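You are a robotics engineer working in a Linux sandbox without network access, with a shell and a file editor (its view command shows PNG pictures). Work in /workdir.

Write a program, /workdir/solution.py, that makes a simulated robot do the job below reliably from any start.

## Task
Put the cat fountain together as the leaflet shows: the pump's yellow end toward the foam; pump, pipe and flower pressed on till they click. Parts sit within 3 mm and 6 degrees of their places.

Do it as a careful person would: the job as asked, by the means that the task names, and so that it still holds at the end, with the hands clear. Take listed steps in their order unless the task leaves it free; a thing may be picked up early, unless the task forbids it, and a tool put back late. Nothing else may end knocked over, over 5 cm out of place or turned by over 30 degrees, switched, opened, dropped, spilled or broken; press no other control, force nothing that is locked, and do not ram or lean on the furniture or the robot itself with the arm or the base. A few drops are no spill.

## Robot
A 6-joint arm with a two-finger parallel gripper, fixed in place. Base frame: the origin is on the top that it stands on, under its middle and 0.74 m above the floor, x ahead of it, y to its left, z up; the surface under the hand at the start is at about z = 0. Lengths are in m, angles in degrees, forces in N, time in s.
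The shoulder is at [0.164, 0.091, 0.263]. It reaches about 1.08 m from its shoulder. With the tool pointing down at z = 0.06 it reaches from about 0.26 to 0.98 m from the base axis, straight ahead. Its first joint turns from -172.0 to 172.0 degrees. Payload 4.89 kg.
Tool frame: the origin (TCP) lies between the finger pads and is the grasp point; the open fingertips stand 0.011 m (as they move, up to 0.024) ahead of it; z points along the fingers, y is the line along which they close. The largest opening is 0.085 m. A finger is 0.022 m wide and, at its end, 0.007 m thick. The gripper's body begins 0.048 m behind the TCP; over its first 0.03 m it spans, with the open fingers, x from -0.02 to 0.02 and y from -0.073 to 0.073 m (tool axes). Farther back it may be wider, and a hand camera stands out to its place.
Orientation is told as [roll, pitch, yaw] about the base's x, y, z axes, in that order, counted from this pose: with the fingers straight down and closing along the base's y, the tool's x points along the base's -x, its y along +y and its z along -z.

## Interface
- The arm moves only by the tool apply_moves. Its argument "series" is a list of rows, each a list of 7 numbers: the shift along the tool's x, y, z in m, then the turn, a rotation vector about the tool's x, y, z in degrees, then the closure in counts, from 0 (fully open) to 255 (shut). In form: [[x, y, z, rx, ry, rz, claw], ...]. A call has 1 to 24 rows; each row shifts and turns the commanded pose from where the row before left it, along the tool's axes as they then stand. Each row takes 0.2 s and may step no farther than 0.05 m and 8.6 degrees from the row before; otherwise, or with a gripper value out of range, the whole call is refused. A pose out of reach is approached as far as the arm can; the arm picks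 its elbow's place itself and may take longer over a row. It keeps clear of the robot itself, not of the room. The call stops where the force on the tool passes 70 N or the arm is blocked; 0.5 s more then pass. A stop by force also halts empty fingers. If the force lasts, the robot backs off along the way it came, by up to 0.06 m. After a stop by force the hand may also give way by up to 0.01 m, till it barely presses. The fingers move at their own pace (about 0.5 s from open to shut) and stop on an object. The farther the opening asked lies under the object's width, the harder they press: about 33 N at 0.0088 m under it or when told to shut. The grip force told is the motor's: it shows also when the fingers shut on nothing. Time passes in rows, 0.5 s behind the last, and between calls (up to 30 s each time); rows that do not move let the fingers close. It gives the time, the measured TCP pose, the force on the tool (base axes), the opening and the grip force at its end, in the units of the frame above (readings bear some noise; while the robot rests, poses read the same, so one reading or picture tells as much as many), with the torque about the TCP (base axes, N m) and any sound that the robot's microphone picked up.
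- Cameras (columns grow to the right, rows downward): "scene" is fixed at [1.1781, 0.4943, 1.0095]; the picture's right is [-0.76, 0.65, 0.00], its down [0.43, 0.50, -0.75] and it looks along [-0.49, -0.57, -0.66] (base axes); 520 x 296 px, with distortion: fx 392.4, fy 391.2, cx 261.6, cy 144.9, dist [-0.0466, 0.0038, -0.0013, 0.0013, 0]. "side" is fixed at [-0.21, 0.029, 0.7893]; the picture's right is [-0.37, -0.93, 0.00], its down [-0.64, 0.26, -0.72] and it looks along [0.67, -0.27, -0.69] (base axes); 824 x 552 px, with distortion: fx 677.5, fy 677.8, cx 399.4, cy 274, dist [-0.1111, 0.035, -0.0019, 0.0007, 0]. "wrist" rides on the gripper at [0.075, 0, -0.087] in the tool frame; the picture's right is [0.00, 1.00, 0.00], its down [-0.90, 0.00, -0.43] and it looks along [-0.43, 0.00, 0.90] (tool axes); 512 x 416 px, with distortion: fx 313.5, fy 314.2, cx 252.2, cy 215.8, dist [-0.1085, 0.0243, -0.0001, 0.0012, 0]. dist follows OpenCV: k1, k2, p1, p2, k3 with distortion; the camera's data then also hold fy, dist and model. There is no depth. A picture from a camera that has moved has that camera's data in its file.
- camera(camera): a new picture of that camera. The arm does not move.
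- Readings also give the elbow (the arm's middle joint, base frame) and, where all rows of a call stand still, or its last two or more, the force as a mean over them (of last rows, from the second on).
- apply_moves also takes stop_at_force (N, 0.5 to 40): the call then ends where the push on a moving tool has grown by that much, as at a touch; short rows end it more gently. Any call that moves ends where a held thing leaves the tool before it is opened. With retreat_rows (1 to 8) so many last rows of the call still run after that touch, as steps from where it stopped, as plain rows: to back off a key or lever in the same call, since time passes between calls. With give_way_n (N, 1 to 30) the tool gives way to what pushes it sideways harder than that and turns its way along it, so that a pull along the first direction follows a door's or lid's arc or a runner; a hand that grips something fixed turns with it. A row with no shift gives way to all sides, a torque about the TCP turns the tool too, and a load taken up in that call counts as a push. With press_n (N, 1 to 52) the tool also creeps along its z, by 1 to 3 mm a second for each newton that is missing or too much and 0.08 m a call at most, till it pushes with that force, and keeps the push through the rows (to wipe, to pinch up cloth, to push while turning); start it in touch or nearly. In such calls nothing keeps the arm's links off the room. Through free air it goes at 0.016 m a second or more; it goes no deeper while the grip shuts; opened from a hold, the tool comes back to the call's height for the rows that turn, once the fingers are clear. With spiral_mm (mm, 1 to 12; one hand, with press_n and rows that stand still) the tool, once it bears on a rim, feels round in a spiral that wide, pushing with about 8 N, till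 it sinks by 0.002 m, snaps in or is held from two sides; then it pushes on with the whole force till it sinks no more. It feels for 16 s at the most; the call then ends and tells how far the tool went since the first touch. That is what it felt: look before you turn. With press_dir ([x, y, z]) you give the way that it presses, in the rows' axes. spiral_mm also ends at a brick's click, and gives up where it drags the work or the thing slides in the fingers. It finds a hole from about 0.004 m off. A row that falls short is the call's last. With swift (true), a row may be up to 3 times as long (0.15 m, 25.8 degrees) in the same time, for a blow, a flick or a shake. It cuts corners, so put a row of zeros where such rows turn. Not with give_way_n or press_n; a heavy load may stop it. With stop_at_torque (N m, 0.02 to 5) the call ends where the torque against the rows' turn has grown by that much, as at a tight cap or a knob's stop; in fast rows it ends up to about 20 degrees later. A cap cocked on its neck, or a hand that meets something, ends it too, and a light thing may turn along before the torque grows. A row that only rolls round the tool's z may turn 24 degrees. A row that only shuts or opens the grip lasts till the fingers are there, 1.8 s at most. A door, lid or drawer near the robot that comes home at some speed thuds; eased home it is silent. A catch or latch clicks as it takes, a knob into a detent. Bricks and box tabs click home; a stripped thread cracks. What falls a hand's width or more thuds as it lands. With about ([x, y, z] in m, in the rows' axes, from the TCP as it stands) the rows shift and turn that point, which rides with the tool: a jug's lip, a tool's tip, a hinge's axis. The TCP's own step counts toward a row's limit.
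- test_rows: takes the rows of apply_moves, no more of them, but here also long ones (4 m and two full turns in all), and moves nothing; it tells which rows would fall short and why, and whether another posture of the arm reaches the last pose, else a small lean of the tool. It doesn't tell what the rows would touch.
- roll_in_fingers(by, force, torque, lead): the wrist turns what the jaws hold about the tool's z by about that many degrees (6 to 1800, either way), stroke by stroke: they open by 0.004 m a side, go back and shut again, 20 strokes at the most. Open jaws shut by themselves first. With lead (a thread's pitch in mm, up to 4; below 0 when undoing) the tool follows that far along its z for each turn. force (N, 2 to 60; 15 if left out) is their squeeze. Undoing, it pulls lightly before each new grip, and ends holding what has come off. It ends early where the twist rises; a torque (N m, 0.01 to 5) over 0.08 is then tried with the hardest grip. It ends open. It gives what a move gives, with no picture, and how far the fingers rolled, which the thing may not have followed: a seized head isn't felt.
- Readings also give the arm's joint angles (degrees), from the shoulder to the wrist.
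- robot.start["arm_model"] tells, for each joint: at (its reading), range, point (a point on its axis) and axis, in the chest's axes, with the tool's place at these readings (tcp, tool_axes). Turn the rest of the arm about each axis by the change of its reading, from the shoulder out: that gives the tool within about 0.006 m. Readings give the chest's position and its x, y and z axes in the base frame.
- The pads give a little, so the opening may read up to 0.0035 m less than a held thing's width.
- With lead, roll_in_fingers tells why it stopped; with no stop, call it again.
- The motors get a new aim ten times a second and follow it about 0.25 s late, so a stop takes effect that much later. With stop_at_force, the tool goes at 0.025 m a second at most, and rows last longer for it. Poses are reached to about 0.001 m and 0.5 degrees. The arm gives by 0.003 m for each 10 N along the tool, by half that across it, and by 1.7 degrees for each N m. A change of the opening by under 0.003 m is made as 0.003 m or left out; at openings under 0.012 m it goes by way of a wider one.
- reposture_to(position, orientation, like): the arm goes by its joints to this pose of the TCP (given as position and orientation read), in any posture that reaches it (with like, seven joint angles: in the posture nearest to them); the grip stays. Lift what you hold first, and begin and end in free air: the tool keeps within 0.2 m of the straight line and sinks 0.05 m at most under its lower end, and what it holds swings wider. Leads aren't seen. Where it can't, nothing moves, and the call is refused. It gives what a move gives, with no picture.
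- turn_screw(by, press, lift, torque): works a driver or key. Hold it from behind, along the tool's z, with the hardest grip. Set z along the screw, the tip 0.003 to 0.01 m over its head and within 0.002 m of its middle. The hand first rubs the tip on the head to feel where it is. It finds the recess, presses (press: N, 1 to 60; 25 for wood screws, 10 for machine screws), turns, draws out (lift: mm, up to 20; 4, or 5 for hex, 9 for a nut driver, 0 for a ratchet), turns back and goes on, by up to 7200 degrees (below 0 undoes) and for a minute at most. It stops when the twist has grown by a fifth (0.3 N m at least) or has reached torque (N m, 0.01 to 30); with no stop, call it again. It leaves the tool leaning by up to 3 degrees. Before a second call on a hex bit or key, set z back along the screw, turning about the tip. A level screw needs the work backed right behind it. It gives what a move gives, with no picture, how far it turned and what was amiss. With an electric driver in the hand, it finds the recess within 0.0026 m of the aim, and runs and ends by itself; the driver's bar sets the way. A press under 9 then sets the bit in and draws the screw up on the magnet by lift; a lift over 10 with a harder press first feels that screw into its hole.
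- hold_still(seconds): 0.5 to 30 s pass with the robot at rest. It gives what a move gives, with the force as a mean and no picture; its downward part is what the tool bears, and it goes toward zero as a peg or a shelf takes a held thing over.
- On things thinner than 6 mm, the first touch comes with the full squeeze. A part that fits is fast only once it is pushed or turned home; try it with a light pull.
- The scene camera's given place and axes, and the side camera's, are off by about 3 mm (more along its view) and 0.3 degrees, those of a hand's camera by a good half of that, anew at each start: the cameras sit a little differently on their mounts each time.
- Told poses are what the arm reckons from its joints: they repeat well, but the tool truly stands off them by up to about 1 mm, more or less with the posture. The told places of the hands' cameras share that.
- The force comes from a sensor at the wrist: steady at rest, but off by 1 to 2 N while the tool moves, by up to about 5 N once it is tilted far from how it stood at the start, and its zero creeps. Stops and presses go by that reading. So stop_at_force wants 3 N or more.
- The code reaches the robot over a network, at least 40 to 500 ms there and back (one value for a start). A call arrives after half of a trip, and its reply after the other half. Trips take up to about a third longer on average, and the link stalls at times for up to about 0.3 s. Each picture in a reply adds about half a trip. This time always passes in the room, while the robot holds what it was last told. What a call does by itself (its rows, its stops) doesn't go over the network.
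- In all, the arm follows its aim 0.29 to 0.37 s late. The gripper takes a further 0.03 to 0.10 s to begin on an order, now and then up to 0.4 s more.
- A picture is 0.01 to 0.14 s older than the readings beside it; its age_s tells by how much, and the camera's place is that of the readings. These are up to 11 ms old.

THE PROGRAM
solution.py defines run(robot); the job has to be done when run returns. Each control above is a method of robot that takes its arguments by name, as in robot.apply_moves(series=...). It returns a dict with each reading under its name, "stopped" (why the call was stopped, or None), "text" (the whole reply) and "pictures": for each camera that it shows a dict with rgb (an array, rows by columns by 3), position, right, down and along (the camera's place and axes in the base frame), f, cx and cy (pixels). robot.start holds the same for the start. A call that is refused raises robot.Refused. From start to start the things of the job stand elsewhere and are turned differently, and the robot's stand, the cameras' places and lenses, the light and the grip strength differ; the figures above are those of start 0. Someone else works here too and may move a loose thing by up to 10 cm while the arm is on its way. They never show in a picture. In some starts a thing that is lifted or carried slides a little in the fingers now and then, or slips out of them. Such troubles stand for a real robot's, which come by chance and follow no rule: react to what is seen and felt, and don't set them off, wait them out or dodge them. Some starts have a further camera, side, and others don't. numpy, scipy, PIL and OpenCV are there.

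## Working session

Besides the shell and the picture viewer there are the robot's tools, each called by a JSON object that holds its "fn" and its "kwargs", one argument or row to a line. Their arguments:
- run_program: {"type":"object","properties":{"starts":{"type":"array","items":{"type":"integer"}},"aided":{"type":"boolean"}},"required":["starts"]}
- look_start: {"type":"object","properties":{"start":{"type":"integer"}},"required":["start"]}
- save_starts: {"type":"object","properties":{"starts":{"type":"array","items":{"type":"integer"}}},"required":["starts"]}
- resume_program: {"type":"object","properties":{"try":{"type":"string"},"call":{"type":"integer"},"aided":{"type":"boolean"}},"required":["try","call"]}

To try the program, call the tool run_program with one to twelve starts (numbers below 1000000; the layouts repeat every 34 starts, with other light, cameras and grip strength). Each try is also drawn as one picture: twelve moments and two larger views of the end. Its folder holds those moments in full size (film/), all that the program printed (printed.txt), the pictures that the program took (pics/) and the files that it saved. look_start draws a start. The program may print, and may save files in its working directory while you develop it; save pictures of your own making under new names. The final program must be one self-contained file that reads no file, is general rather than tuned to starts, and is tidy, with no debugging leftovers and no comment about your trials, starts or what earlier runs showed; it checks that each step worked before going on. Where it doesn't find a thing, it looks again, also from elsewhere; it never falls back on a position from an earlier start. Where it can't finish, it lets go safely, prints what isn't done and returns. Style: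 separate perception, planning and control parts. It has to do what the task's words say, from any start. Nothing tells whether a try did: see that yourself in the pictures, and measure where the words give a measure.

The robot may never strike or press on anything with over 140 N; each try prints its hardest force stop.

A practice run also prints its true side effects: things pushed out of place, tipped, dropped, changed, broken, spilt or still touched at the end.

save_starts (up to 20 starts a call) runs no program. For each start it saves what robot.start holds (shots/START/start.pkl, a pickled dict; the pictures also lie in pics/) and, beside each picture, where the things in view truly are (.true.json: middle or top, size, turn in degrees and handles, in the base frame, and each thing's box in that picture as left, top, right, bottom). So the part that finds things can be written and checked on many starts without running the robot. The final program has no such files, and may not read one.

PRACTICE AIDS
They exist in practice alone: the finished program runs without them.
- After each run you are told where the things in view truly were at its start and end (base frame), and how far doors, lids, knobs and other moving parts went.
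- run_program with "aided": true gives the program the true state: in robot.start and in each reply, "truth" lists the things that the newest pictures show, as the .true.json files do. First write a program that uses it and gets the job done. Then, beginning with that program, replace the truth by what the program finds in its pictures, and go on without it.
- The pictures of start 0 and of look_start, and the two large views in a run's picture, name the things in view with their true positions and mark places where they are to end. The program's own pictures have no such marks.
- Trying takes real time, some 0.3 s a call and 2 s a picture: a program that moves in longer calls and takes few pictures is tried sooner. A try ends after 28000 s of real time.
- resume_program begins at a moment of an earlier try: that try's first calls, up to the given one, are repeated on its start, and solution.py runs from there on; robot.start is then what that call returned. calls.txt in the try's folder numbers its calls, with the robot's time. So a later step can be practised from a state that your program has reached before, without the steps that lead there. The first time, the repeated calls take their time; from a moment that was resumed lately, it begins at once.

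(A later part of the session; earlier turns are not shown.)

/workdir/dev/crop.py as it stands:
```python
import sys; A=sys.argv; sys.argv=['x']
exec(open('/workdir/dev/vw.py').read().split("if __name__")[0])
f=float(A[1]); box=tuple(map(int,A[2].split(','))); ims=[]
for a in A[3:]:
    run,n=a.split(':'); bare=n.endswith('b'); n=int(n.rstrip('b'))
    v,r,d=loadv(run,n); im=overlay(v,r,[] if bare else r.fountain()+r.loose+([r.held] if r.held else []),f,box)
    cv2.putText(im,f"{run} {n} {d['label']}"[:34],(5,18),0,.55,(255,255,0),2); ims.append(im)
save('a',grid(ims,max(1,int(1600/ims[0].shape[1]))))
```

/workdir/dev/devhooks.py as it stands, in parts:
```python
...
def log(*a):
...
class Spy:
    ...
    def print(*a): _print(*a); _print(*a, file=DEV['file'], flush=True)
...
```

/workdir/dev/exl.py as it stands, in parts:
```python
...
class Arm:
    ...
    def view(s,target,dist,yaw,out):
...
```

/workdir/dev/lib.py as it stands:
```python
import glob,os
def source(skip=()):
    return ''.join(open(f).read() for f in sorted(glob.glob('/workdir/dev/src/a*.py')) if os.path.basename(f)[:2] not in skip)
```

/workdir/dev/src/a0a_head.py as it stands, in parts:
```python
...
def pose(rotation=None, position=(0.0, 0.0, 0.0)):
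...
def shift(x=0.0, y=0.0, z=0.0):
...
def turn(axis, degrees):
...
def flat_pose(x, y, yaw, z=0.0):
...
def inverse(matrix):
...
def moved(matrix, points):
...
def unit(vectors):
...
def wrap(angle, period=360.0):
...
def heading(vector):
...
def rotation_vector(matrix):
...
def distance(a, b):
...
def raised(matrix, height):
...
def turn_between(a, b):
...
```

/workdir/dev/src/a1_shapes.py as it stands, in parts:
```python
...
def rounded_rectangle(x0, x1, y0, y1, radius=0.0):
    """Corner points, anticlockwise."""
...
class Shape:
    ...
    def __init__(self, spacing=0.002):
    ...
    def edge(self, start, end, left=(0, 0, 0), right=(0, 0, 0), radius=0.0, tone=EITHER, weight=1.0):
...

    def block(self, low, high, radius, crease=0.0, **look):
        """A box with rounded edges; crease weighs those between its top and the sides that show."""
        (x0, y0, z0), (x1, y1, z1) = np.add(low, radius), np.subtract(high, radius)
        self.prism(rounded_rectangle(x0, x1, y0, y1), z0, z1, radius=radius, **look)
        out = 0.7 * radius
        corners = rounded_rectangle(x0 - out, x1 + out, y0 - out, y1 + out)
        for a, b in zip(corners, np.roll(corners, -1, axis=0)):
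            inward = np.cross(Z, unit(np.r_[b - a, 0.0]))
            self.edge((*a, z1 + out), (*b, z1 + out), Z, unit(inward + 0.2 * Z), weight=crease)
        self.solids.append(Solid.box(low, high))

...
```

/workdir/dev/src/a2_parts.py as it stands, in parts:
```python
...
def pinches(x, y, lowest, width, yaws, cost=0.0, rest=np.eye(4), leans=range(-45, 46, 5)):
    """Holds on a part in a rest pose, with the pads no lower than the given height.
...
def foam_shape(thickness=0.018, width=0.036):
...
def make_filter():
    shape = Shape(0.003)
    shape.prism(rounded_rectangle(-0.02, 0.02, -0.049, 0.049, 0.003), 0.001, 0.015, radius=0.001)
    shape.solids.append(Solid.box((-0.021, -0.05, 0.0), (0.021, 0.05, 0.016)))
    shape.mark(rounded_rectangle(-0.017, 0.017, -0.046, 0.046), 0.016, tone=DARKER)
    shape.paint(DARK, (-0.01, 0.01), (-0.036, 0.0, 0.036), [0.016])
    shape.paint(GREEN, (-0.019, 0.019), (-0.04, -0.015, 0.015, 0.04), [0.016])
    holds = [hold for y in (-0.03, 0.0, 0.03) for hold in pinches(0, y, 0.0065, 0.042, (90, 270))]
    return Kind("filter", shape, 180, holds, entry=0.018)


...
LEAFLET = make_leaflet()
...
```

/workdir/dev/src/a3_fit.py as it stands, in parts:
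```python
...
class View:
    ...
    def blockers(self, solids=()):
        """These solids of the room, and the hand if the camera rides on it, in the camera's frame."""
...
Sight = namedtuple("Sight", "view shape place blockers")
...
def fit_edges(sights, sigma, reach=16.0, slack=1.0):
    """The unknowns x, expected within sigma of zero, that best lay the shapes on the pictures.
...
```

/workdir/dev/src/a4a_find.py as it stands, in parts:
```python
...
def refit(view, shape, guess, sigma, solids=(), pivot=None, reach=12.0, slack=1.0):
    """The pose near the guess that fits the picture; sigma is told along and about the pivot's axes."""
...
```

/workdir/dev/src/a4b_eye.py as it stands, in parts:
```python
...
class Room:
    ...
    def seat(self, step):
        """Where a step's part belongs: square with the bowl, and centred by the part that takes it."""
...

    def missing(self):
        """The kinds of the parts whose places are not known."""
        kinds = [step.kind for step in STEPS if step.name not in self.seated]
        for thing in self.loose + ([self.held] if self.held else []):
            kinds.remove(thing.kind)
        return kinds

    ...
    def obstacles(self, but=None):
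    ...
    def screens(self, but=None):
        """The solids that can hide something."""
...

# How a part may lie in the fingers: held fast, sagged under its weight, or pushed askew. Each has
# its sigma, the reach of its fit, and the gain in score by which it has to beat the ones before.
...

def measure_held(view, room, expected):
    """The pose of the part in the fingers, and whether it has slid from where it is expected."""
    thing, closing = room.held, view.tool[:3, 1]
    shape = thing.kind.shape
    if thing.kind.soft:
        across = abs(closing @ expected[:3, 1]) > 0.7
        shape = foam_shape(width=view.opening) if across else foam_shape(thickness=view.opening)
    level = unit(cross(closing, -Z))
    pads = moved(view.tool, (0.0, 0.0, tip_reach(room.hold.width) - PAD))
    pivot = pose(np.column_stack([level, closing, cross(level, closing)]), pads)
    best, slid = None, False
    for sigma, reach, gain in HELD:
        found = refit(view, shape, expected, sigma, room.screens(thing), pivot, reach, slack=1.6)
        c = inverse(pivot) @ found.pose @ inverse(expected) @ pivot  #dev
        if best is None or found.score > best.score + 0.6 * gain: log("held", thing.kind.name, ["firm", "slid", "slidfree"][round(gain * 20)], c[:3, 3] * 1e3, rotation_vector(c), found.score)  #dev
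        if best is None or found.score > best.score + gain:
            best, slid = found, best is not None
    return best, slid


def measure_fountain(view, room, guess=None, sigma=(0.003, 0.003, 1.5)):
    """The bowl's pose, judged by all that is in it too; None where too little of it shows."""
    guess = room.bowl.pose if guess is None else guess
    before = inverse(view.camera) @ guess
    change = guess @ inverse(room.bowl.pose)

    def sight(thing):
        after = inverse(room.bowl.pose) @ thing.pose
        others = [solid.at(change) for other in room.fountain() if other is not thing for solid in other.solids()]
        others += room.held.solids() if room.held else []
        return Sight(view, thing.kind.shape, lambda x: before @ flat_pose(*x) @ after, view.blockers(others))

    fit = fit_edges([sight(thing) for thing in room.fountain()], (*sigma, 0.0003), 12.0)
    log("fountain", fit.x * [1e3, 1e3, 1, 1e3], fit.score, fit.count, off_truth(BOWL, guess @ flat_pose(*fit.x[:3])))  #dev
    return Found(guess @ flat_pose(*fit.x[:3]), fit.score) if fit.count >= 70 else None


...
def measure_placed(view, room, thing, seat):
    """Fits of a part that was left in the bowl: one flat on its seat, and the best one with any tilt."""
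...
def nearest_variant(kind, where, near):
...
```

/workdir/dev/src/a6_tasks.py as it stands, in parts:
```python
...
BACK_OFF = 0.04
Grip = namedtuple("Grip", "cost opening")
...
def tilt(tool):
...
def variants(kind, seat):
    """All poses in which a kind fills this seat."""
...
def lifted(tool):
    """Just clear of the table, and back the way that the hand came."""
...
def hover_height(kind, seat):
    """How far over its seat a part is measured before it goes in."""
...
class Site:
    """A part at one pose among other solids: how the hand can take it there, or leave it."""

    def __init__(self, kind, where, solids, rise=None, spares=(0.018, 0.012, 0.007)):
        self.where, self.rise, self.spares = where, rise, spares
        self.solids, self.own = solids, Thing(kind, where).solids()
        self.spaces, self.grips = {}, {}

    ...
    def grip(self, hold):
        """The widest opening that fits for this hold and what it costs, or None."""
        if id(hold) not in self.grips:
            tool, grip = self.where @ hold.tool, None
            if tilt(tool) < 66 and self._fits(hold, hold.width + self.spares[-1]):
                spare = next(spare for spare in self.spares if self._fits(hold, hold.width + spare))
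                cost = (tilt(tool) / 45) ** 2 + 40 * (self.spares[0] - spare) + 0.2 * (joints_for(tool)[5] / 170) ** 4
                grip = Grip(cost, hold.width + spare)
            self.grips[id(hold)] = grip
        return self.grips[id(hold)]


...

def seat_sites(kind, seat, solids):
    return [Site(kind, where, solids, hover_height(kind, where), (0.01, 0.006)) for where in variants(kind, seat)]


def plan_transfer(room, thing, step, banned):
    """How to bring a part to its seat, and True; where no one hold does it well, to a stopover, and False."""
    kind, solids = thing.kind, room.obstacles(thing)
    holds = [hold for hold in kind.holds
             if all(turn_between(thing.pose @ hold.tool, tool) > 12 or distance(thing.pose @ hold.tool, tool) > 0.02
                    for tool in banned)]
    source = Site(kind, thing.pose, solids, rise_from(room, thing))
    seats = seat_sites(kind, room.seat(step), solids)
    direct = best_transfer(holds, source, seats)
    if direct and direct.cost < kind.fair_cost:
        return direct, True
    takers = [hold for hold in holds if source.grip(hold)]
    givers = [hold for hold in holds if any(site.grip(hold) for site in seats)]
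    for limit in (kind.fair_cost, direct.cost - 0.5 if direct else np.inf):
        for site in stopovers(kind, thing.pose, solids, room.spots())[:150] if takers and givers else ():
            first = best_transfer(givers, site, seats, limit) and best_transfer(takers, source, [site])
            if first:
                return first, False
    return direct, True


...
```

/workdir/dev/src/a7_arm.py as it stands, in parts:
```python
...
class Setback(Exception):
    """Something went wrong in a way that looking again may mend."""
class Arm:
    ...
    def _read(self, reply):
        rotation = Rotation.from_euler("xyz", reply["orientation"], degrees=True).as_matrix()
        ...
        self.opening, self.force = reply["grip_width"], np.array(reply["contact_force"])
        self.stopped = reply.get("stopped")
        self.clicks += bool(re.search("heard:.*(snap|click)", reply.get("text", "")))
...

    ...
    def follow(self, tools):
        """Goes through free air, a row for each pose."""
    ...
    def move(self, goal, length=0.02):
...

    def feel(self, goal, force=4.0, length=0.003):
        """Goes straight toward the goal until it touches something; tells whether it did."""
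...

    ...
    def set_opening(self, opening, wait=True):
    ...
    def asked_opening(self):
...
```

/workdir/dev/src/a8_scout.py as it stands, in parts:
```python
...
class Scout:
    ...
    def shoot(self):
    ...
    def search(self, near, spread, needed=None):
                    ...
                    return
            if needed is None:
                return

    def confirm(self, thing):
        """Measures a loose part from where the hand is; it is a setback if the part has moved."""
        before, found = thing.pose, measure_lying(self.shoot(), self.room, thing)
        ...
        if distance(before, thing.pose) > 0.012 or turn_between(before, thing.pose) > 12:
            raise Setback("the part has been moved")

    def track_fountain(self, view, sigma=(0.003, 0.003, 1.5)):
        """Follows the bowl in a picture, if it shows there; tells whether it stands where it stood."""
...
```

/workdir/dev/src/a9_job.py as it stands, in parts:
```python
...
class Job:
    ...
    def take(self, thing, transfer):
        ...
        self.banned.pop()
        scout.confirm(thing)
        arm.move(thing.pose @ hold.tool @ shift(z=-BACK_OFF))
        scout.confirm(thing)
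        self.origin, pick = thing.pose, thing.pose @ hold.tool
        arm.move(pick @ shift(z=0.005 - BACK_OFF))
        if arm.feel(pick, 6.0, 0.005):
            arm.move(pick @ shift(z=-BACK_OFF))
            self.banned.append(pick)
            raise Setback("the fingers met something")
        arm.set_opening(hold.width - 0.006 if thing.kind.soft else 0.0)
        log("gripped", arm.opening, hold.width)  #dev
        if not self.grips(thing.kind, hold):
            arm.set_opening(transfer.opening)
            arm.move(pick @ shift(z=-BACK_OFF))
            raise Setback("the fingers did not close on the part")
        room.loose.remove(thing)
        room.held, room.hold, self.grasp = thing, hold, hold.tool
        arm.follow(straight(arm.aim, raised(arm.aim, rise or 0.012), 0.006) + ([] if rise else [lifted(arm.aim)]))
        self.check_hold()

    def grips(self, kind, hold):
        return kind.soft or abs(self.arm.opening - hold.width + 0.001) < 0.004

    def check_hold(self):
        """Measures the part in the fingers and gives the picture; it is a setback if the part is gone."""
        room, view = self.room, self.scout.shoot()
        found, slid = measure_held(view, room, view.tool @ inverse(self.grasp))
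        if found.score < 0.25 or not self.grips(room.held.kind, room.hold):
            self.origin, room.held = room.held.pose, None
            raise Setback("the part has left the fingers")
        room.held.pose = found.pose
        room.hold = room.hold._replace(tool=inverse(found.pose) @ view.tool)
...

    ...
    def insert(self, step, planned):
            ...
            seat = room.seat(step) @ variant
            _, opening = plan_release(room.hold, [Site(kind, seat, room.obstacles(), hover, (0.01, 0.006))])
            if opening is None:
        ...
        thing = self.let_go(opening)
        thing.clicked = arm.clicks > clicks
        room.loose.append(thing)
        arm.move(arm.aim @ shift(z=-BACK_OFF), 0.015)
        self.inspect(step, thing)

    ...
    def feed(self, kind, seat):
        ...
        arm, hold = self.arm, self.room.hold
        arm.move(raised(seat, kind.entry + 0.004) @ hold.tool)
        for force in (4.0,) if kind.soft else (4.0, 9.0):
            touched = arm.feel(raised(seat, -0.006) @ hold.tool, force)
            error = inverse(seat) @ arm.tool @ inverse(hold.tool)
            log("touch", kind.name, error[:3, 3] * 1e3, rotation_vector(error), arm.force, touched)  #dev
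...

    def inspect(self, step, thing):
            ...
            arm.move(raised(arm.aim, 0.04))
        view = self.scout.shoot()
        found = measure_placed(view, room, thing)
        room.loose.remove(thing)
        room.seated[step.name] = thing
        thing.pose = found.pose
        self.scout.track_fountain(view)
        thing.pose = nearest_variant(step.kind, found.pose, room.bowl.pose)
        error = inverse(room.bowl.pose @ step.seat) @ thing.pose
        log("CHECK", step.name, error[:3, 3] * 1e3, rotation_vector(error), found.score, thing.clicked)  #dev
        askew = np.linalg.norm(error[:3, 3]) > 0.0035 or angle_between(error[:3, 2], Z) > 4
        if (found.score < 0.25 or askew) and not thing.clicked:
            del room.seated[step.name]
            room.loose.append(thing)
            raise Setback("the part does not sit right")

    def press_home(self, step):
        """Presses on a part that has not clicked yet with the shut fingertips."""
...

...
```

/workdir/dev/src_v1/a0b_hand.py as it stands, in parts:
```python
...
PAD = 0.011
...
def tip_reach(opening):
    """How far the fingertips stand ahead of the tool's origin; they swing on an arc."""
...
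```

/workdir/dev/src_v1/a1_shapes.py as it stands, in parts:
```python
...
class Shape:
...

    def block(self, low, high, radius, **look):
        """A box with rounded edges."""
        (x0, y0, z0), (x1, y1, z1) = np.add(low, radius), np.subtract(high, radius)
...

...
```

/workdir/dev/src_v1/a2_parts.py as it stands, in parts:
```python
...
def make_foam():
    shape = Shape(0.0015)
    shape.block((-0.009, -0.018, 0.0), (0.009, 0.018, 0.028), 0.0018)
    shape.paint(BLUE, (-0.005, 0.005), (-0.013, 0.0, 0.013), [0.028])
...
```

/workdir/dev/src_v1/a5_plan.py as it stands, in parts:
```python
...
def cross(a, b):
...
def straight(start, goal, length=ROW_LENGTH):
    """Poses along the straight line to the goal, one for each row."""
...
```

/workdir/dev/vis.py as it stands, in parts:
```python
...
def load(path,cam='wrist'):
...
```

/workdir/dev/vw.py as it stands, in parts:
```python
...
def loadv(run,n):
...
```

```bash
cd /workdir/dev; sed -i "s/0.0018, crease=[0-9.]*)/0.0018, crease=0.0)/" src/a2_parts.py; cat > t_true_hold.py <<'E'
import sys,glob; A=sys.argv; sys.argv=['x']
exec(open('/workdir/dev/vw.py').read().split("if __name__")[0])
for a in A[1:]:
    run,ns=a.split(':')
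    for n in map(int,ns.split(',')):
        v,r,d=loadv(run,n); t=min(d['truth'][r.held.kind.name][:2],key=lambda t:np.linalg.norm(np.array(t['centre'])-d['tool'][:3,3]))
        print(run,n,d['label'],moved(inverse(d['tool']),t['centre'])*1e3,'tilt',t['tilt'],round(tilt(d['tool']),1),t['foot_top_z'],'open',d['opening'])
E
python3 t_true_hold.py 009_37:22,23,24,30,31,32,46,47,48 009_40:23,24,25,34,35,36,54,55,72,73,74; python3 crop.py 3 176,200,326,370 009_37:22 009_37:23 009_37:24 009_40:72 009_40:73 009_40:74
```

```text
009_37 22 check_hold<take [-0.26  0.49 21.3 ] tilt 0 0.3 [0.032, 0.06] open 0.0316
009_37 23 check_hold<aim_at [ 0.64 -0.24 21.21] tilt 1 0.5 [0.095, 0.123] open 0.0316
009_37 24 check_hold<aim_at [ 0.44  0.   22.03] tilt 7 7.4 [0.015, 0.045] open 0.0316
009_37 30 check_hold<take [-0.58 -0.43 21.4 ] tilt 0 0.0 [0.032, 0.06] open 0.0316
009_37 31 check_hold<aim_at [ 0.22  0.02 21.5 ] tilt 0 0.2 [0.095, 0.123] open 0.0316
009_37 32 check_hold<aim_at [-0.01 -0.73 22.12] tilt 6 5.8 [0.016, 0.046] open 0.0316
009_37 46 check_hold<take [ 0.29 -0.39 22.  ] tilt 0 0.3 [0.031, 0.059] open 0.0316
009_37 47 check_hold<aim_at [-0.37  0.32 21.2 ] tilt 1 0.4 [0.095, 0.123] open 0.0316
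009_37 48 check_hold<aim_at [ 0.14  0.07 22.46] tilt 7 7.3 [0.014, 0.045] open 0.0316
009_40 23 check_hold<take [-0.07  0.17 22.3 ] tilt 0 0.2 [0.032, 0.06] open 0.0307
009_40 24 check_hold<aim_at [ 0.42 -0.18 21.71] tilt 1 1.0 [0.095, 0.124] open 0.0307
009_40 25 check_hold<aim_at [ 1.19 -0.25 22.38] tilt 4 4.6 [0.018, 0.047] open 0.0307
009_40 34 check_hold<take [ 1.15 -0.05 22.1 ] tilt 0 0.3 [0.032, 0.06] open 0.0307
009_40 35 check_hold<aim_at [ 1.08 -0.4  23.8 ] tilt 0 0.1 [0.094, 0.122] open 0.0307
009_40 36 check_hold<aim_at [ 0.87 -0.59 23.71] tilt 4 4.6 [0.019, 0.048] open 0.0307
009_40 54 check_hold<take [-2.02 -0.22 20.65] tilt 45 1.2 [0.093, 0.126] open 0.0303
009_40 55 check_hold<aim_at [-2.51 -0.26 20.57] tilt 45 1.4 [0.092, 0.125] open 0.0303
009_40 72 check_hold<take [ 0.66  0.07 22.1 ] tilt 0 0.1 [0.032, 0.06] open 0.0307
009_40 73 check_hold<aim_at [ 0.03 -0.09 22.01] tilt 1 1.2 [0.091, 0.12] open 0.0307
009_40 74 check_hold<aim_at [ 0.34 -0.55 19.34] tilt 11 7.9 [0.011, 0.042] open 0.0307
```

View /workdir/dev/a.png

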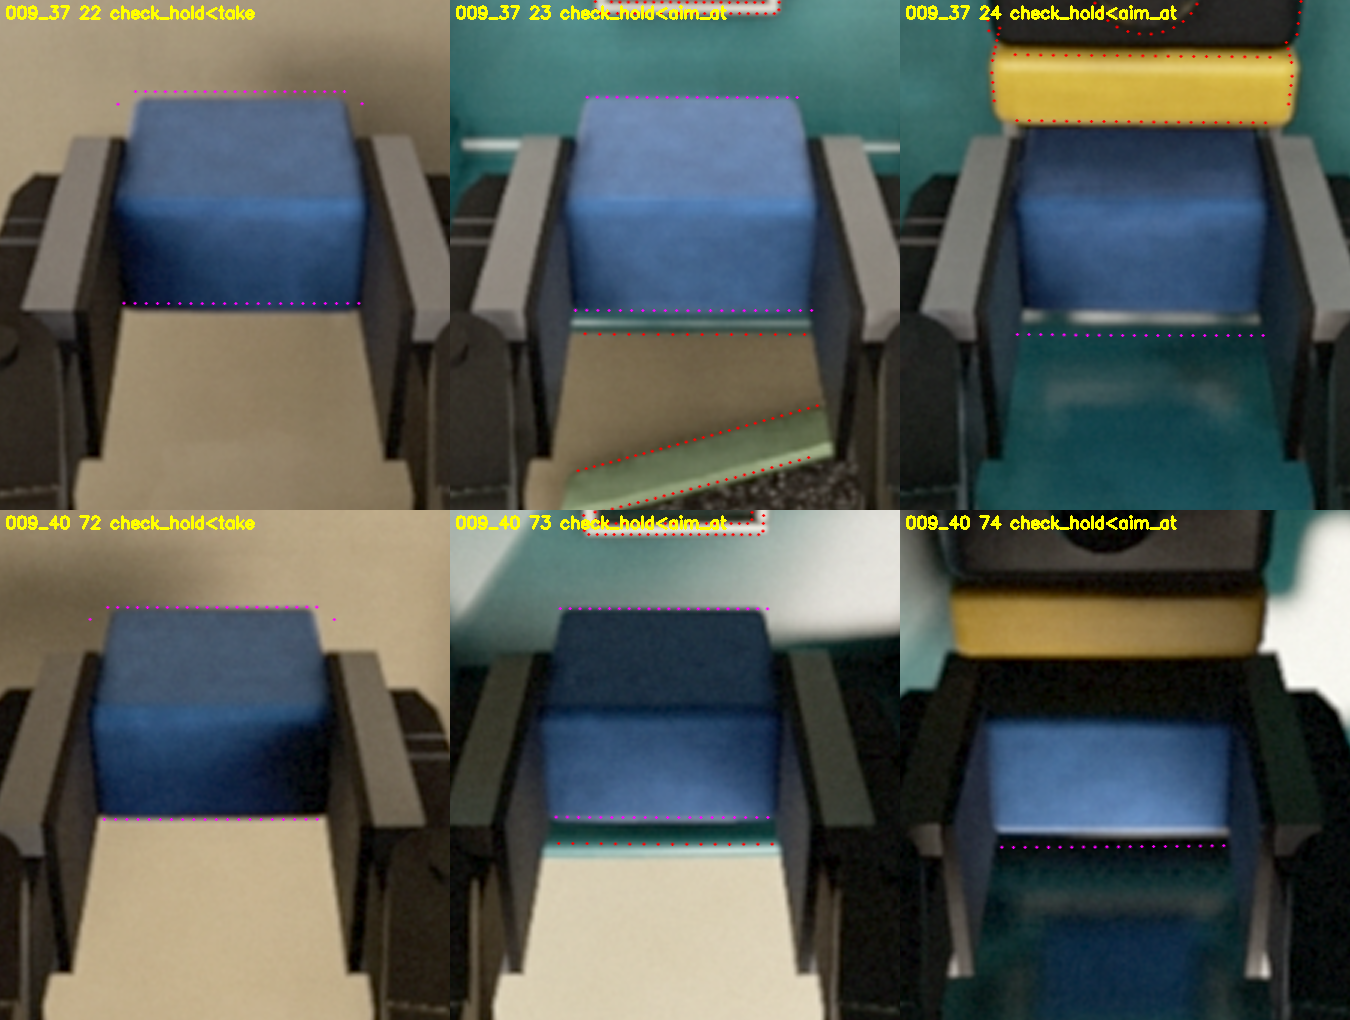

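```bash
cd /workdir/dev; python3 - <<'E'
import re
def sub(path, old, new, count=1):
    s=open(path).read(); assert s.count(old)>=1, (path, old); open(path,'w').write(s.replace(old,new) if count==0 else s.replace(old,new,count))
# shapes: no crease on blocks
sub('src/a1_shapes.py','''    def block(self, low, high, radius, crease=0.0, **look):
        """A box with rounded edges; crease weighs those between its top and the sides that show."""''','''    def block(self, low, high, radius, **look):
        """A box with rounded edges."""''')
sub('src/a1_shapes.py','''        out = 0.7 * radius
        corners = rounded_rectangle(x0 - out, x1 + out, y0 - out, y1 + out)
        for a, b in zip(corners, np.roll(corners, -1, axis=0)):
            inward = np.cross(Z, unit(np.r_[b - a, 0.0]))
            self.edge((*a, z1 + out), (*b, z1 + out), Z, unit(inward + 0.2 * Z), weight=crease)
''','')
sub('src/a2_parts.py',', 0.0018, crease=0.0)',', 0.0018)')
# held hypotheses
s=open('src/a4b_eye.py').read()
a=s.index('# How a part may lie in the fingers'); b=s.index('def measure_fountain')
s=s[:a]+'''def measure_held(view, room, expected):
    """The pose of the part in the fingers, and whether it has slid from where it is expected.

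    Depth is hard to see, so the plainest account that fits is taken: the part is held
    fast, else it has sagged under its weight, else it has been pushed askew.
    """
    thing, closing = room.held, view.tool[:3, 1]
    shape = thing.kind.shape
    if thing.kind.soft:
        across = abs(closing @ expected[:3, 1]) > 0.7
        shape = foam_shape(width=view.opening) if across else foam_shape(thickness=view.opening)
    level = unit(cross(closing, -Z))
    pads = moved(view.tool, (0.0, 0.0, tip_reach(room.hold.width) - PAD))
    pivot = pose(np.column_stack([level, closing, cross(level, closing)]), pads)

    def fit(sigma, reach):
        return refit(view, shape, expected, sigma, room.screens(thing), pivot, reach, slack=1.6)

    best = fast = fit((0.001, 0.0007, 0.0004, 0.3, 0.6, 0.6), 9.0)
    sagged = fit((0.0007, 0.0007, 0.005, 0.4, 1.0, 0.8), 30.0)
    if sagged.score > best.score + 0.06 and sagged.pose[2, 3] < expected[2, 3] - 0.0015:
        best = sagged
    askew = fit((0.004, 0.001, 0.005, 1.5, 8.0, 3.0), 30.0)
    if askew.score > best.score + 0.15:
        best = askew
    c = inverse(pivot) @ best.pose @ inverse(expected) @ pivot  #dev
    log("held", thing.kind.name, "fast" if best is fast else "slid" if best is sagged else "slidfree", c[:3, 3] * 1e3, rotation_vector(c), np.array([fast.score, sagged.score, askew.score]))  #dev
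    return best, best is not fast


'''+s[b:]
open('src/a4b_eye.py','w').write(s)
E
python3 t_held.py foam,pump,pipe,holder,filter,dish 008 009_38 009_39 | cut -c1-120
```

```text
== 008_36
[9] held pump fast [0.04 0.48 0.29] [-0.02 -0.14  0.08] [0.58 0.62 0.62]
[10] held pump fast [-0.89  0.79  0.08] [-0.01  0.11 -0.08] [0.65 0.64 0.68]
[11] held pump fast [-1.1   0.69  0.04] [-0.02  0.1  -0.09] [0.57 0.56 0.6 ]
[16] held foam fast [-0.49  0.77  0.02] [ 0.   -0.09  0.  ] [0.8  0.79 0.82]
[17] held foam fast [0.02 0.62 0.04] [ 0.01  0.   -0.01] [0.71 0.72 0.71]
[18] held foam fast [0.3  0.25 0.05] [-0.01  0.    0.02] [0.64 0.81 0.64]
[24] held pipe fast [ 0.29  0.17 -0.  ] [-0.01  0.08 -0.2 ] [0.61 0.61 0.62]
[25] held pipe fast [-0.77  0.27 -0.14] [ 0.09 -0.11 -0.03] [0.57 0.57 0.56]
[26] held pipe fast [-0.79  0.36 -0.22] [ 0.06 -0.13 -0.04] [0.5  0.5  0.53]
[32] held holder fast [0.09 0.15 0.07] [-0.12 -0.05  0.03] [0.84 0.84 0.84]
[33] held holder fast [0.64 0.17 0.13] [-0.14 -0.05  0.01] [0.78 0.78 0.78]
[34] held holder fast [ 0.26 -0.02 -0.09] [-0.11 -0.04  0.02] [0.79 0.79 0.79]
[39] held filter fast [-0.13  0.17 -0.14] [ 0.01 -0.16 -0.17] [0.82 0.82 0.82]
[40] held filter fast [-0.15  0.16 -0.03] [ 0.01 -0.14 -0.11] [0.78 0.78 0.78]
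[41] held filter fast [ 0.13 -0.01 -0.19] [ 0.01 -0.13 -0.12] [0.81 0.82 0.82]
[46] held filter fast [0.07 0.47 0.14] [-0.    0.17  0.12] [0.74 0.75 0.75]
[47] held filter fast [-0.02  0.26  0.03] [-0.01  0.05  0.05] [0.78 0.78 0.78]
[48] held filter fast [ 0.1  -0.2   0.11] [0.01 0.15 0.09] [0.79 0.8  0.8 ]
[54] held dish fast [-0.42 -0.08 -0.42] [ 0.04  0.08 -0.14] [0.73 0.75 0.77]
[55] held dish fast [-0.09  0.01 -0.21] [ 0.1  -0.1  -0.19] [0.66 0.69 0.69]
[56] held dish fast [-0.52 -0.16 -0.4 ] [ 0.08 -0.02 -0.17] [0.65 0.71 0.72]
== 009_38
[9] held pump fast [-0.86  0.41 -0.28] [ 0.   -0.08  0.15] [0.64 0.65 0.66]
[10] held pump fast [-0.49 -0.59 -0.12] [ 0.01 -0.05  0.01] [0.63 0.63 0.63]
[11] held pump fast [-0.66 -0.14 -0.18] [ 0.02 -0.08  0.01] [0.45 0.47 0.47]
[15] held foam slid [-0.09  0.58  5.25] [ 0.   -0.02  0.  ] [0.21 0.86 0.87]
[16] held foam fast [-0.28 -0.14 -0.06] [ 0.01  0.   -0.  ] [0.72 0.73 0.74]
[17] held foam fast [-0.25  0.11 -0.03] [-0.01 -0.02  0.  ] [0.66 0.65 0.66]
[30] held foam fast [-0.11  0.08  0.02] [-0.01 -0.04  0.04] [0.88 0.88 0.89]
[31] held foam fast [-0.4  -0.12 -0.03] [-0.   -0.02  0.04] [0.73 0.73 0.75]
[32] held foam fast [-0.29  0.04 -0.04] [-0.01 -0.01  0.05] [0.54 0.56 0.6 ]
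[36] held pipe fast [ 0.31  0.26 -0.12] [-0.01  0.23  0.15] [0.58 0.59 0.59]
[37] held pipe fast [-0.41  0.06 -0.42] [-0.03 -0.08 -0.01] [0.62 0.64 0.63]
[38] held pipe fast [-0.37  0.65 -0.37] [-0.03 -0.07 -0.07] [0.52 0.54 0.54]
[43] held holder fast [-0.01  0.09 -0.22] [0.07 0.09 0.15] [0.83 0.83 0.83]
[44] held holder fast [-0.34  0.43 -0.15] [-0.01  0.02  0.16] [0.83 0.83 0.83]
[45] held holder fast [-0.3   0.34 -0.13] [0.02 0.05 0.15] [0.83 0.83 0.83]
[50] held filter slid [ 0.21  1.12 17.93] [-0.04 -0.5   0.75] [0.19 0.5  0.51]
[53] held filter fast [ 0.46 -0.35 -0.02] [ 0.01  0.05 -0.33] [0.81 0.81 0.81]
[54] held filter fast [ 0.2   0.44 -0.07] [-0.01  0.03 -0.36] [0.75 0.75 0.76]
[55] held filter fast [ 0.45  0.27 -0.08] [-0.01 -0.1  -0.29] [0.77 0.78 0.78]
[62] held filter fast [ 0.15  0.22 -0.42] [-0.01  0.13 -0.06] [0.79 0.81 0.81]
[63] held filter fast [ 0.65  0.42 -0.4 ] [-0.01  0.03  0.02] [0.71 0.73 0.73]
[64] held filter fast [ 0.59  0.3  -0.42] [-0.   -0.09 -0.05] [0.73 0.75 0.76]
[68] held dish fast [0.52 0.25 0.04] [0.01 0.03 0.14] [0.68 0.68 0.7 ]
[69] held dish fast [ 0.31  0.35 -0.05] [0.03 0.03 0.18] [0.73 0.73 0.76]
[70] held dish fast [ 0.29  0.29 -0.07] [0.04 0.06 0.16] [0.73 0.73 0.76]
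== 009_39
[10] held pump fast [-0.14  0.44 -0.07] [0.02 0.02 0.1 ] [0.64 0.63 0.64]
[11] held pump fast [0.12 0.53 0.07] [ 0.    0.05 -0.04] [0.67 0.67 0.67]
[12] held pump fast [-0.5   0.3  -0.06] [ 0.02 -0.06 -0.07] [0.57 0.57 0.58]
[16] held foam fast [-0.25  0.18  0.03] [-0.01 -0.05  0.01] [0.82 0.82 0.85]
[17] held foam fast [ 0.01  0.53 -0.  ] [ 0.    0.01 -0.02] [0.74 0.74 0.75]
[18] held foam fast [-0.33  0.15 -0.07] [ 0.   -0.02 -0.02] [0.54 0.55 0.57]
[25] held pipe fast [0.1  0.1  0.03] [-0.   -0.12 -0.08] [0.58 0.59 0.61]
[26] held pipe fast [-0.31  0.08 -0.02] [-0.07 -0.07 -0.01] [0.62 0.62 0.62]
[27] held pipe fast [-0.44  0.3  -0.09] [-0.1  -0.14 -0.04] [0.59 0.59 0.6 ]
[32] held holder fast [-0.11  0.32 -0.17] [-0.02 -0.2   0.09] [0.81 0.82 0.82]
[33] held holder slid [0.19 0.21 3.5 ] [ 0.03 -0.26  2.27] [0.48 0.79 0.79]
[34] held holder fast [-0.09  0.58 -0.54] [-0.02  0.01  0.04] [0.79 0.79 0.79]
[38] held filter fast [0.3  0.48 0.  ] [-0.02 -0.19 -0.1 ] [0.77 0.77 0.77]
[39] held filter fast [0.46 0.52 0.31] [-0.03 -0.14 -0.15] [0.73 0.74 0.74]
[40] held filter fast [0.44 0.62 0.2 ] [-0.03 -0.13 -0.08] [0.74 0.75 0.75]
[44] held filter fast [-0.19  0.54 -0.12] [-0.01 -0.12  0.05] [0.81 0.81 0.81]
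[45] held filter fast [-0.13  0.31 -0.11] [-0.01 -0.13  0.16] [0.78 0.78 0.78]
[46] held filter fast [0.11 0.53 0.02] [-0.01 -0.12  0.04] [0.76 0.76 0.76]
[50] held dish fast [ 0.45  0.63 -0.09] [-0.19  0.06 -0.05] [0.62 0.63 0.63]
[51] held dish fast [0.27 0.61 0.05] [-0.08 -0.08 -0.05] [0.73 0.74 0.75]
[52] held dish fast [ 0.3   0.46 -0.16] [-0.08 -0.02 -0.05] [0.73 0.73 0.76]
```

```bash
cd /workdir/dev; python3 - <<'E'
import pickle
for n in (49,50,51):
    d=pickle.load(open(f'/workdir/runs/009_start38/v{n:03d}.pkl','rb')); print(n,d['label'],d['opening'],d['tool'][:3,3].round(4),[ (t['centre'],t['tilt']) for t in d['truth']['filter'][:2]])
E
grep -n "29[4-8]\." /workdir/runs/009_start38/calls.txt | cut -c1-200; tail -5 /workdir/runs/009_start38/printed.txt; python3 crop.py 1.5 0,0,512,416 009_38:50b 009_39:33b
```

```text
49 confirm<take 0.0592 [ 0.4212 -0.5102  0.0684] [([0.271, -0.457, 0.008], 0), ([0.452, -0.514, 0.008], 0)]
50 check_hold<take 0.032 [ 0.4201 -0.5103  0.0614] [([0.271, -0.457, 0.008], 0), ([0.448, -0.513, 0.008], 0)]
51 confirm<take 0.0596 [ 0.2437 -0.4435  0.1386] [([0.271, -0.457, 0.008], 0), ([0.448, -0.513, 0.008], 0)]
182:182 295.6 s apply_moves
183:183 297.3 s apply_moves
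184:184 297.5 s camera
[518] lying flower 0.7124 -1.2,-0.6,0 0.7802
[523] gripped 0.054 0.0475
flower: the fingers did not close on the part
Stopped: gave up on the flower
Not done: flower
```

View /workdir/dev/a.png

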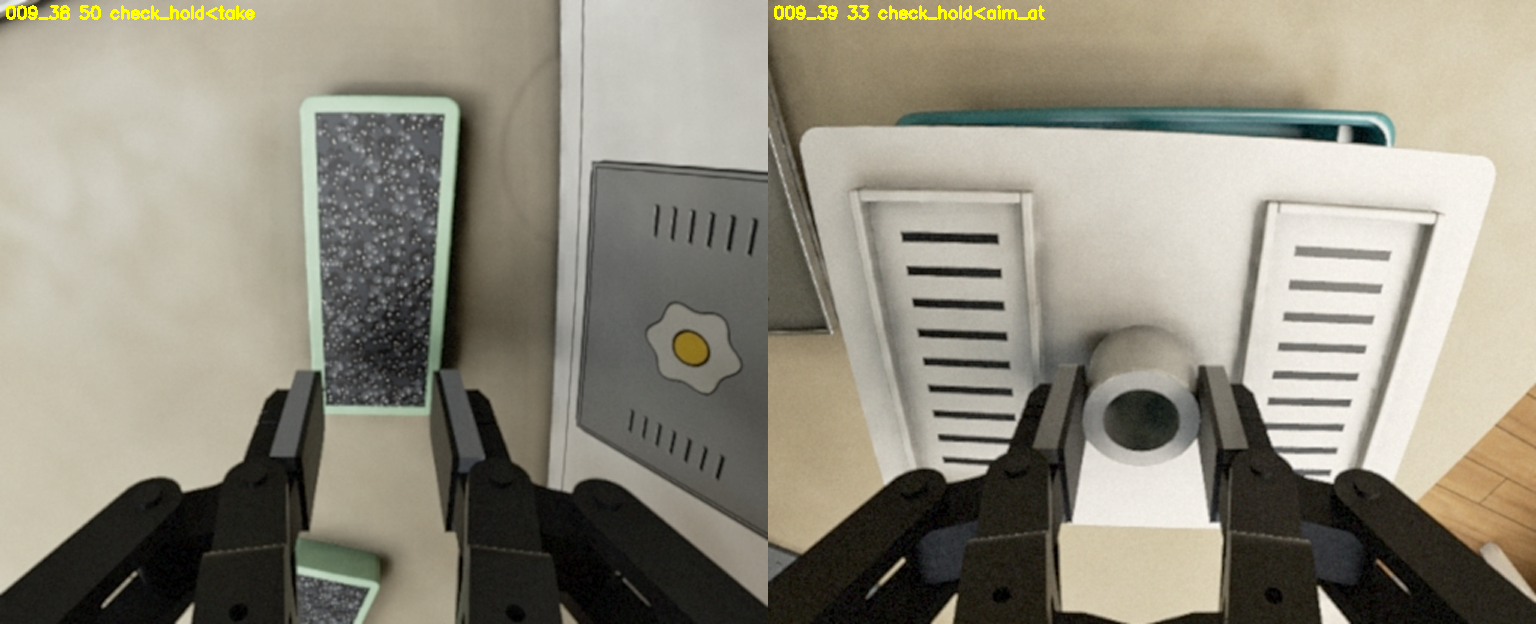

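```bash
cd /workdir/dev; cat > sub.py <<'E'
def sub(path, old, new):
    path='/workdir/dev/src/'+path+'.py'
    s=open(path).read(); assert s.count(old)==1, (path, s.count(old), old); open(path,'w').write(s.replace(old,new))
def between(path, start, end, new):
    path='/workdir/dev/src/'+path+'.py'
    s=open(path).read(); a=s.index(start); b=s.index(end,a) if end else len(s); open(path,'w').write(s[:a]+new+s[b:])
E
python3 - <<'E'
from sub import *
sub('a2_parts','pinches(0, y, 0.0065, 0.042, (90, 270))','pinches(0, y, 0.0065, 0.042, (90, 270), 8 * abs(y))')
sub('a7_arm','''    def feel(self, goal''','''    def trim(self):
        """Counts the next rows from where the hand is, so that they make up for what it has fallen short."""
        self.aim = pose(self.aim[:3, :3], self.tool[:3, 3])

    def feel(self, goal''')
# camera on the open side of a seat
sub('a6_tasks','''    def __init__(self, kind, where, solids, rise=None, spares=(0.018, 0.012, 0.007)):
        self.where, self.rise, self.spares = where, rise, spares
''','''    def __init__(self, kind, where, solids, rise=None, spares=(0.018, 0.012, 0.007), open_side=np.zeros(3)):
        self.where, self.rise, self.spares, self.open_side = where, rise, spares, open_side
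''')
sub('a6_tasks','''                grip = Grip(cost, hold.width + spare)''','''                grip = Grip(cost + 0.3 * max(0.0, -tool[:3, 0] @ self.open_side), hold.width + spare)''')
sub('a6_tasks','''def seat_sites(kind, seat, solids):
    return [Site(kind, where, solids, hover_height(kind, where), (0.01, 0.006)) for where in variants(kind, seat)]
''','''def seat_site(room, step, where, solids):
    """A seat as a site. The camera sees it best from the side away from the bowl's middle."""
    outward = unit(room.bowl.pose[:3, :2] @ step.seat[:2, 3])
    return Site(step.kind, where, solids, hover_height(step.kind, where), (0.01, 0.006), outward)
''')
sub('a6_tasks','seats = seat_sites(kind, room.seat(step), solids)','seats = [seat_site(room, step, where, solids) for where in variants(kind, room.seat(step))]')
between('a9_job','        scout.confirm(thing)\n        arm.move(thing.pose','    def check_hold','''        scout.confirm(thing)
        for _ in range(3):
            arm.move(thing.pose @ hold.tool @ shift(z=-BACK_OFF))
            if scout.confirm(thing):
                break
        self.origin, pick = thing.pose, thing.pose @ hold.tool
        arm.move(pick @ shift(z=0.005 - BACK_OFF))
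        arm.trim()
        if arm.feel(pick, 6.0, 0.005):
            arm.move(pick @ shift(z=-BACK_OFF))
            self.banned.append(pick)
            raise Setback("the fingers met something")
        arm.set_opening(0.62 * hold.width if thing.kind.soft else 0.0)
        log("gripped", arm.opening, hold.width, arm.grip_force)  #dev
        if not self.grips(thing.kind, hold):
            arm.set_opening(transfer.opening)
            arm.move(pick @ shift(z=-BACK_OFF))
            raise Setback("the fingers did not close on the part")
        room.loose.remove(thing)
        miss = inverse(pick) @ arm.tool
        self.grasp = hold.tool @ shift(miss[0, 3], 0.0, miss[2, 3]) @ turn(Y, rotation_vector(miss)[1])
        room.held, room.hold = thing, hold._replace(tool=self.grasp)
        arm.follow(straight(arm.aim, raised(arm.aim, rise or 0.012), 0.006) + ([] if rise else [lifted(arm.aim)]))
        self.check_hold()

    def grips(self, kind, hold):
        if kind.soft:
            return self.arm.opening > self.arm.asked_opening() + 0.0008
        return abs(self.arm.opening - hold.width + 0.001) < 0.004

''')
sub('a7_arm','''        self.stopped = reply.get("stopped")''','''        self.grip_force = reply["finger_force"]  #dev
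        self.stopped = reply.get("stopped")''')
sub('a9_job','[Site(kind, seat, room.obstacles(), hover, (0.01, 0.006))]','[seat_site(room, step, seat, room.obstacles())]')
sub('a9_job','''        arm.move(raised(seat, kind.entry + 0.004) @ hold.tool)
        for force in (4.0,) if kind.soft else (4.0, 9.0):
            touched = arm.feel(raised(seat, -0.006) @ hold.tool, force)
''','''        for height in (0.005, 0.0025):
            arm.move(raised(seat, kind.entry + height) @ hold.tool)
            log("lag", (arm.tool[:3, 3] - (raised(seat, kind.entry + height) @ hold.tool)[:3, 3]) * 1e3)  #dev
            arm.trim()
        for force in (3.5,) if kind.soft else (4.0, 9.0):
            touched = arm.feel(raised(seat, -0.006) @ hold.tool, force, 0.001 if kind.soft else 0.002)
''')
between('a9_job','        view = self.scout.shoot()\n        found = measure_placed','    def press_home','''        view = self.scout.shoot()
        flat, askew = measure_placed(view, room, thing, nearest_variant(step.kind, room.seat(step), thing.pose))
        room.loose.remove(thing)
        room.seated[step.name], thing.pose = thing, flat.pose
        self.scout.track_fountain(view)
        thing.pose = flat.pose
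        log("CHECK", step.name, *[x for f in (flat, askew) for e in [inverse(nearest_variant(step.kind, room.bowl.pose @ step.seat, f.pose)) @ f.pose] for x in (e[:3, 3] * 1e3, rotation_vector(e), f.score)], thing.clicked)  #dev
        sits = any(found.score > max(0.25, askew.score - 0.12) and room.is_seat(step, found.pose)
                   for found in (flat, askew))
        if not sits and not thing.clicked:
            del room.seated[step.name]
            thing.pose = askew.pose
            room.loose.append(thing)
            raise Setback("the part does not sit right")

''')
sub('a9_job','''        thing.clicked = arm.clicks > clicks
        arm.move(raised(tool, 0.03), 0.01)''','''        thing.clicked = arm.clicks > clicks
        if thing.clicked and step.base:
            thing.pose = nearest_variant(step.kind, self.room.seat(step), thing.pose)
        arm.move(raised(tool, 0.03), 0.01)''')
sub('a4b_eye','''    def missing(self):''','''    def is_seat(self, step, where):
        """Whether a step's part at this pose is in its place, or only lacks the press that makes it click."""
        error = inverse(nearest_variant(step.kind, self.bowl.pose @ step.seat, where)) @ where
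        return np.linalg.norm(error[:2, 3]) < 0.0028 and abs(error[2, 3]) < 0.004 and turn_between(error, np.eye(4)) < 5

    def missing(self):''')
sub('a8_scout','''            if needed is None:
                return
''','')
sub('a8_scout','''        """Measures a loose part from where the hand is; it is a setback if the part has moved."""''','''        """Measures a loose part from where the hand is, and tells whether it lies just as it did before."""''')
sub('a8_scout','''            raise Setback("the part has been moved")
''','''            raise Setback("the part has been moved")
        return distance(before, thing.pose) < 0.0025 and turn_between(before, thing.pose) < 3
''')
E
cat > t_leaf2.py <<'E'
import sys,glob,json; A=sys.argv; sys.argv=['x']
exec(open('/workdir/dev/vw.py').read().split("if __name__")[0])
def true_leaflet(start):
    for f in glob.glob(f'/workdir/shots/{start%34}/pics/*.true.json'):
        for t in json.load(open(f))['things']:
            if t['name']=='leaflet': return t
for path in sorted(glob.glob('/workdir/runs/00[5-9]*')):
    run=path.split('/')[-1].replace('_start','_'); t=true_leaflet(int(run.split('_')[1]))
    if not glob.glob(path+'/v001.pkl'): continue
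    def err(p): return '%.1f %.1f %.1f'%(*(moved(inverse(p),[*t['centre'][:2],0])[:2]*1e3), wrap(heading(p[:2,0])-t['yaw'],180))
    try: V=[loadv(run,n) for n in range(1,9)]
    except Exception as e: print(run,e); continue
    r=V[-1][1]; mount=V[-1][2]['mount']; print(run,'scene',err(r.leaflet.pose))
    for v,_,d in V: v.camera=v.told@mount
    def sight(v): return Sight(v,LEAFLET.shape,lambda x:inverse(v.camera)@r.leaflet.pose@flat_pose(*x),v.blockers(r.screens(r.leaflet)))
    for n,(v,_,d) in enumerate(V):
        f=fit_edges([sight(v)],(0.01,0.01,1.5),24.,1.5); print('  ',n+1,d['label'][:20],round(f.score,2),f.count,err(r.leaflet.pose@flat_pose(*f.x)))
    f=fit_edges([sight(v) for v,_,d in V[:6]],(0.01,0.01,1.5),24.,1.5); print('   all',round(f.score,2),f.count,err(r.leaflet.pose@flat_pose(*f.x)))
E
python3 t_leaf2.py
```

```text
008_36 scene 14.8 1.5 1.2
   1 look 0.89 19 14.8 -1.2 0.8
   2 look 0.88 28 3.5 -3.3 0.9
   3 look 0.86 47 14.8 -0.5 0.7
   4 look 0.89 67 0.9 0.5 0.7
   5 look 0.0 0 14.8 1.5 1.2
   6 look 0.0 0 14.8 1.5 1.2
   7 confirm pump 0.0 0 14.8 1.5 1.2
   8 confirm pump 0.0 0 14.8 1.5 1.2
   all 0.76 171 1.6 -0.4 0.7
009_37 scene -2.5 3.0 0.0
   1 look_at<measure_bowl 0.0 0 -2.5 3.0 0.0
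   2 look_at<measure_bowl 0.0 0 -2.5 3.0 0.0
   3 look_at<measure_bowl 0.0 0 -2.5 3.0 0.0
   4 look_at<search 0.89 50 -2.5 -3.0 -0.1
   5 look_at<search 0.89 35 0.2 0.7 -0.1
   6 look_at<search 0.0 0 -2.5 3.0 0.0
   7 look_at<search 0.0 0 -2.5 3.0 0.0
   8 look_at<search 0.71 105 -2.4 0.7 -0.1
   all 0.64 95 -0.4 -1.5 -0.6
009_38 scene -10.9 -9.6 -0.7
   1 look_at<measure_bowl 0.0 0 -10.9 -9.6 -0.7
   2 look_at<measure_bowl 0.0 0 -10.9 -9.6 -0.7
   3 look_at<measure_bowl 0.0 0 -10.9 -9.6 -0.7
   4 look_at<search 0.0 0 -10.9 -9.6 -0.7
   5 look_at<search 0.87 67 -0.0 -0.6 -0.6
   6 look_at<search 0.87 42 0.1 -0.5 -0.5
   7 confirm<take 0.0 0 -10.9 -9.6 -0.7
   8 confirm<take 0.0 0 -10.9 -9.6 -0.7
   all 0.87 109 0.1 -0.5 -0.5Traceback (most recent call last):
  File "/workdir/dev/t_leaf2.py", line 13, in <module>
    r=V[-1][1]; mount=V[-1][2]['mount']; print(run,'scene',err(r.leaflet.pose))
                                                           ~~~^^^^^^^^^^^^^^^^
  File "/workdir/dev/t_leaf2.py", line 10, in err
    def err(p): return '%.1f %.1f %.1f'%(*(moved(inverse(p),[*t['centre'][:2],0])[:2]*1e3), wrap(heading(p[:2,0])-t['yaw'],180))
                                                              ~^^^^^^^^^^
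TypeError: 'NoneType' object is not subscriptable
```

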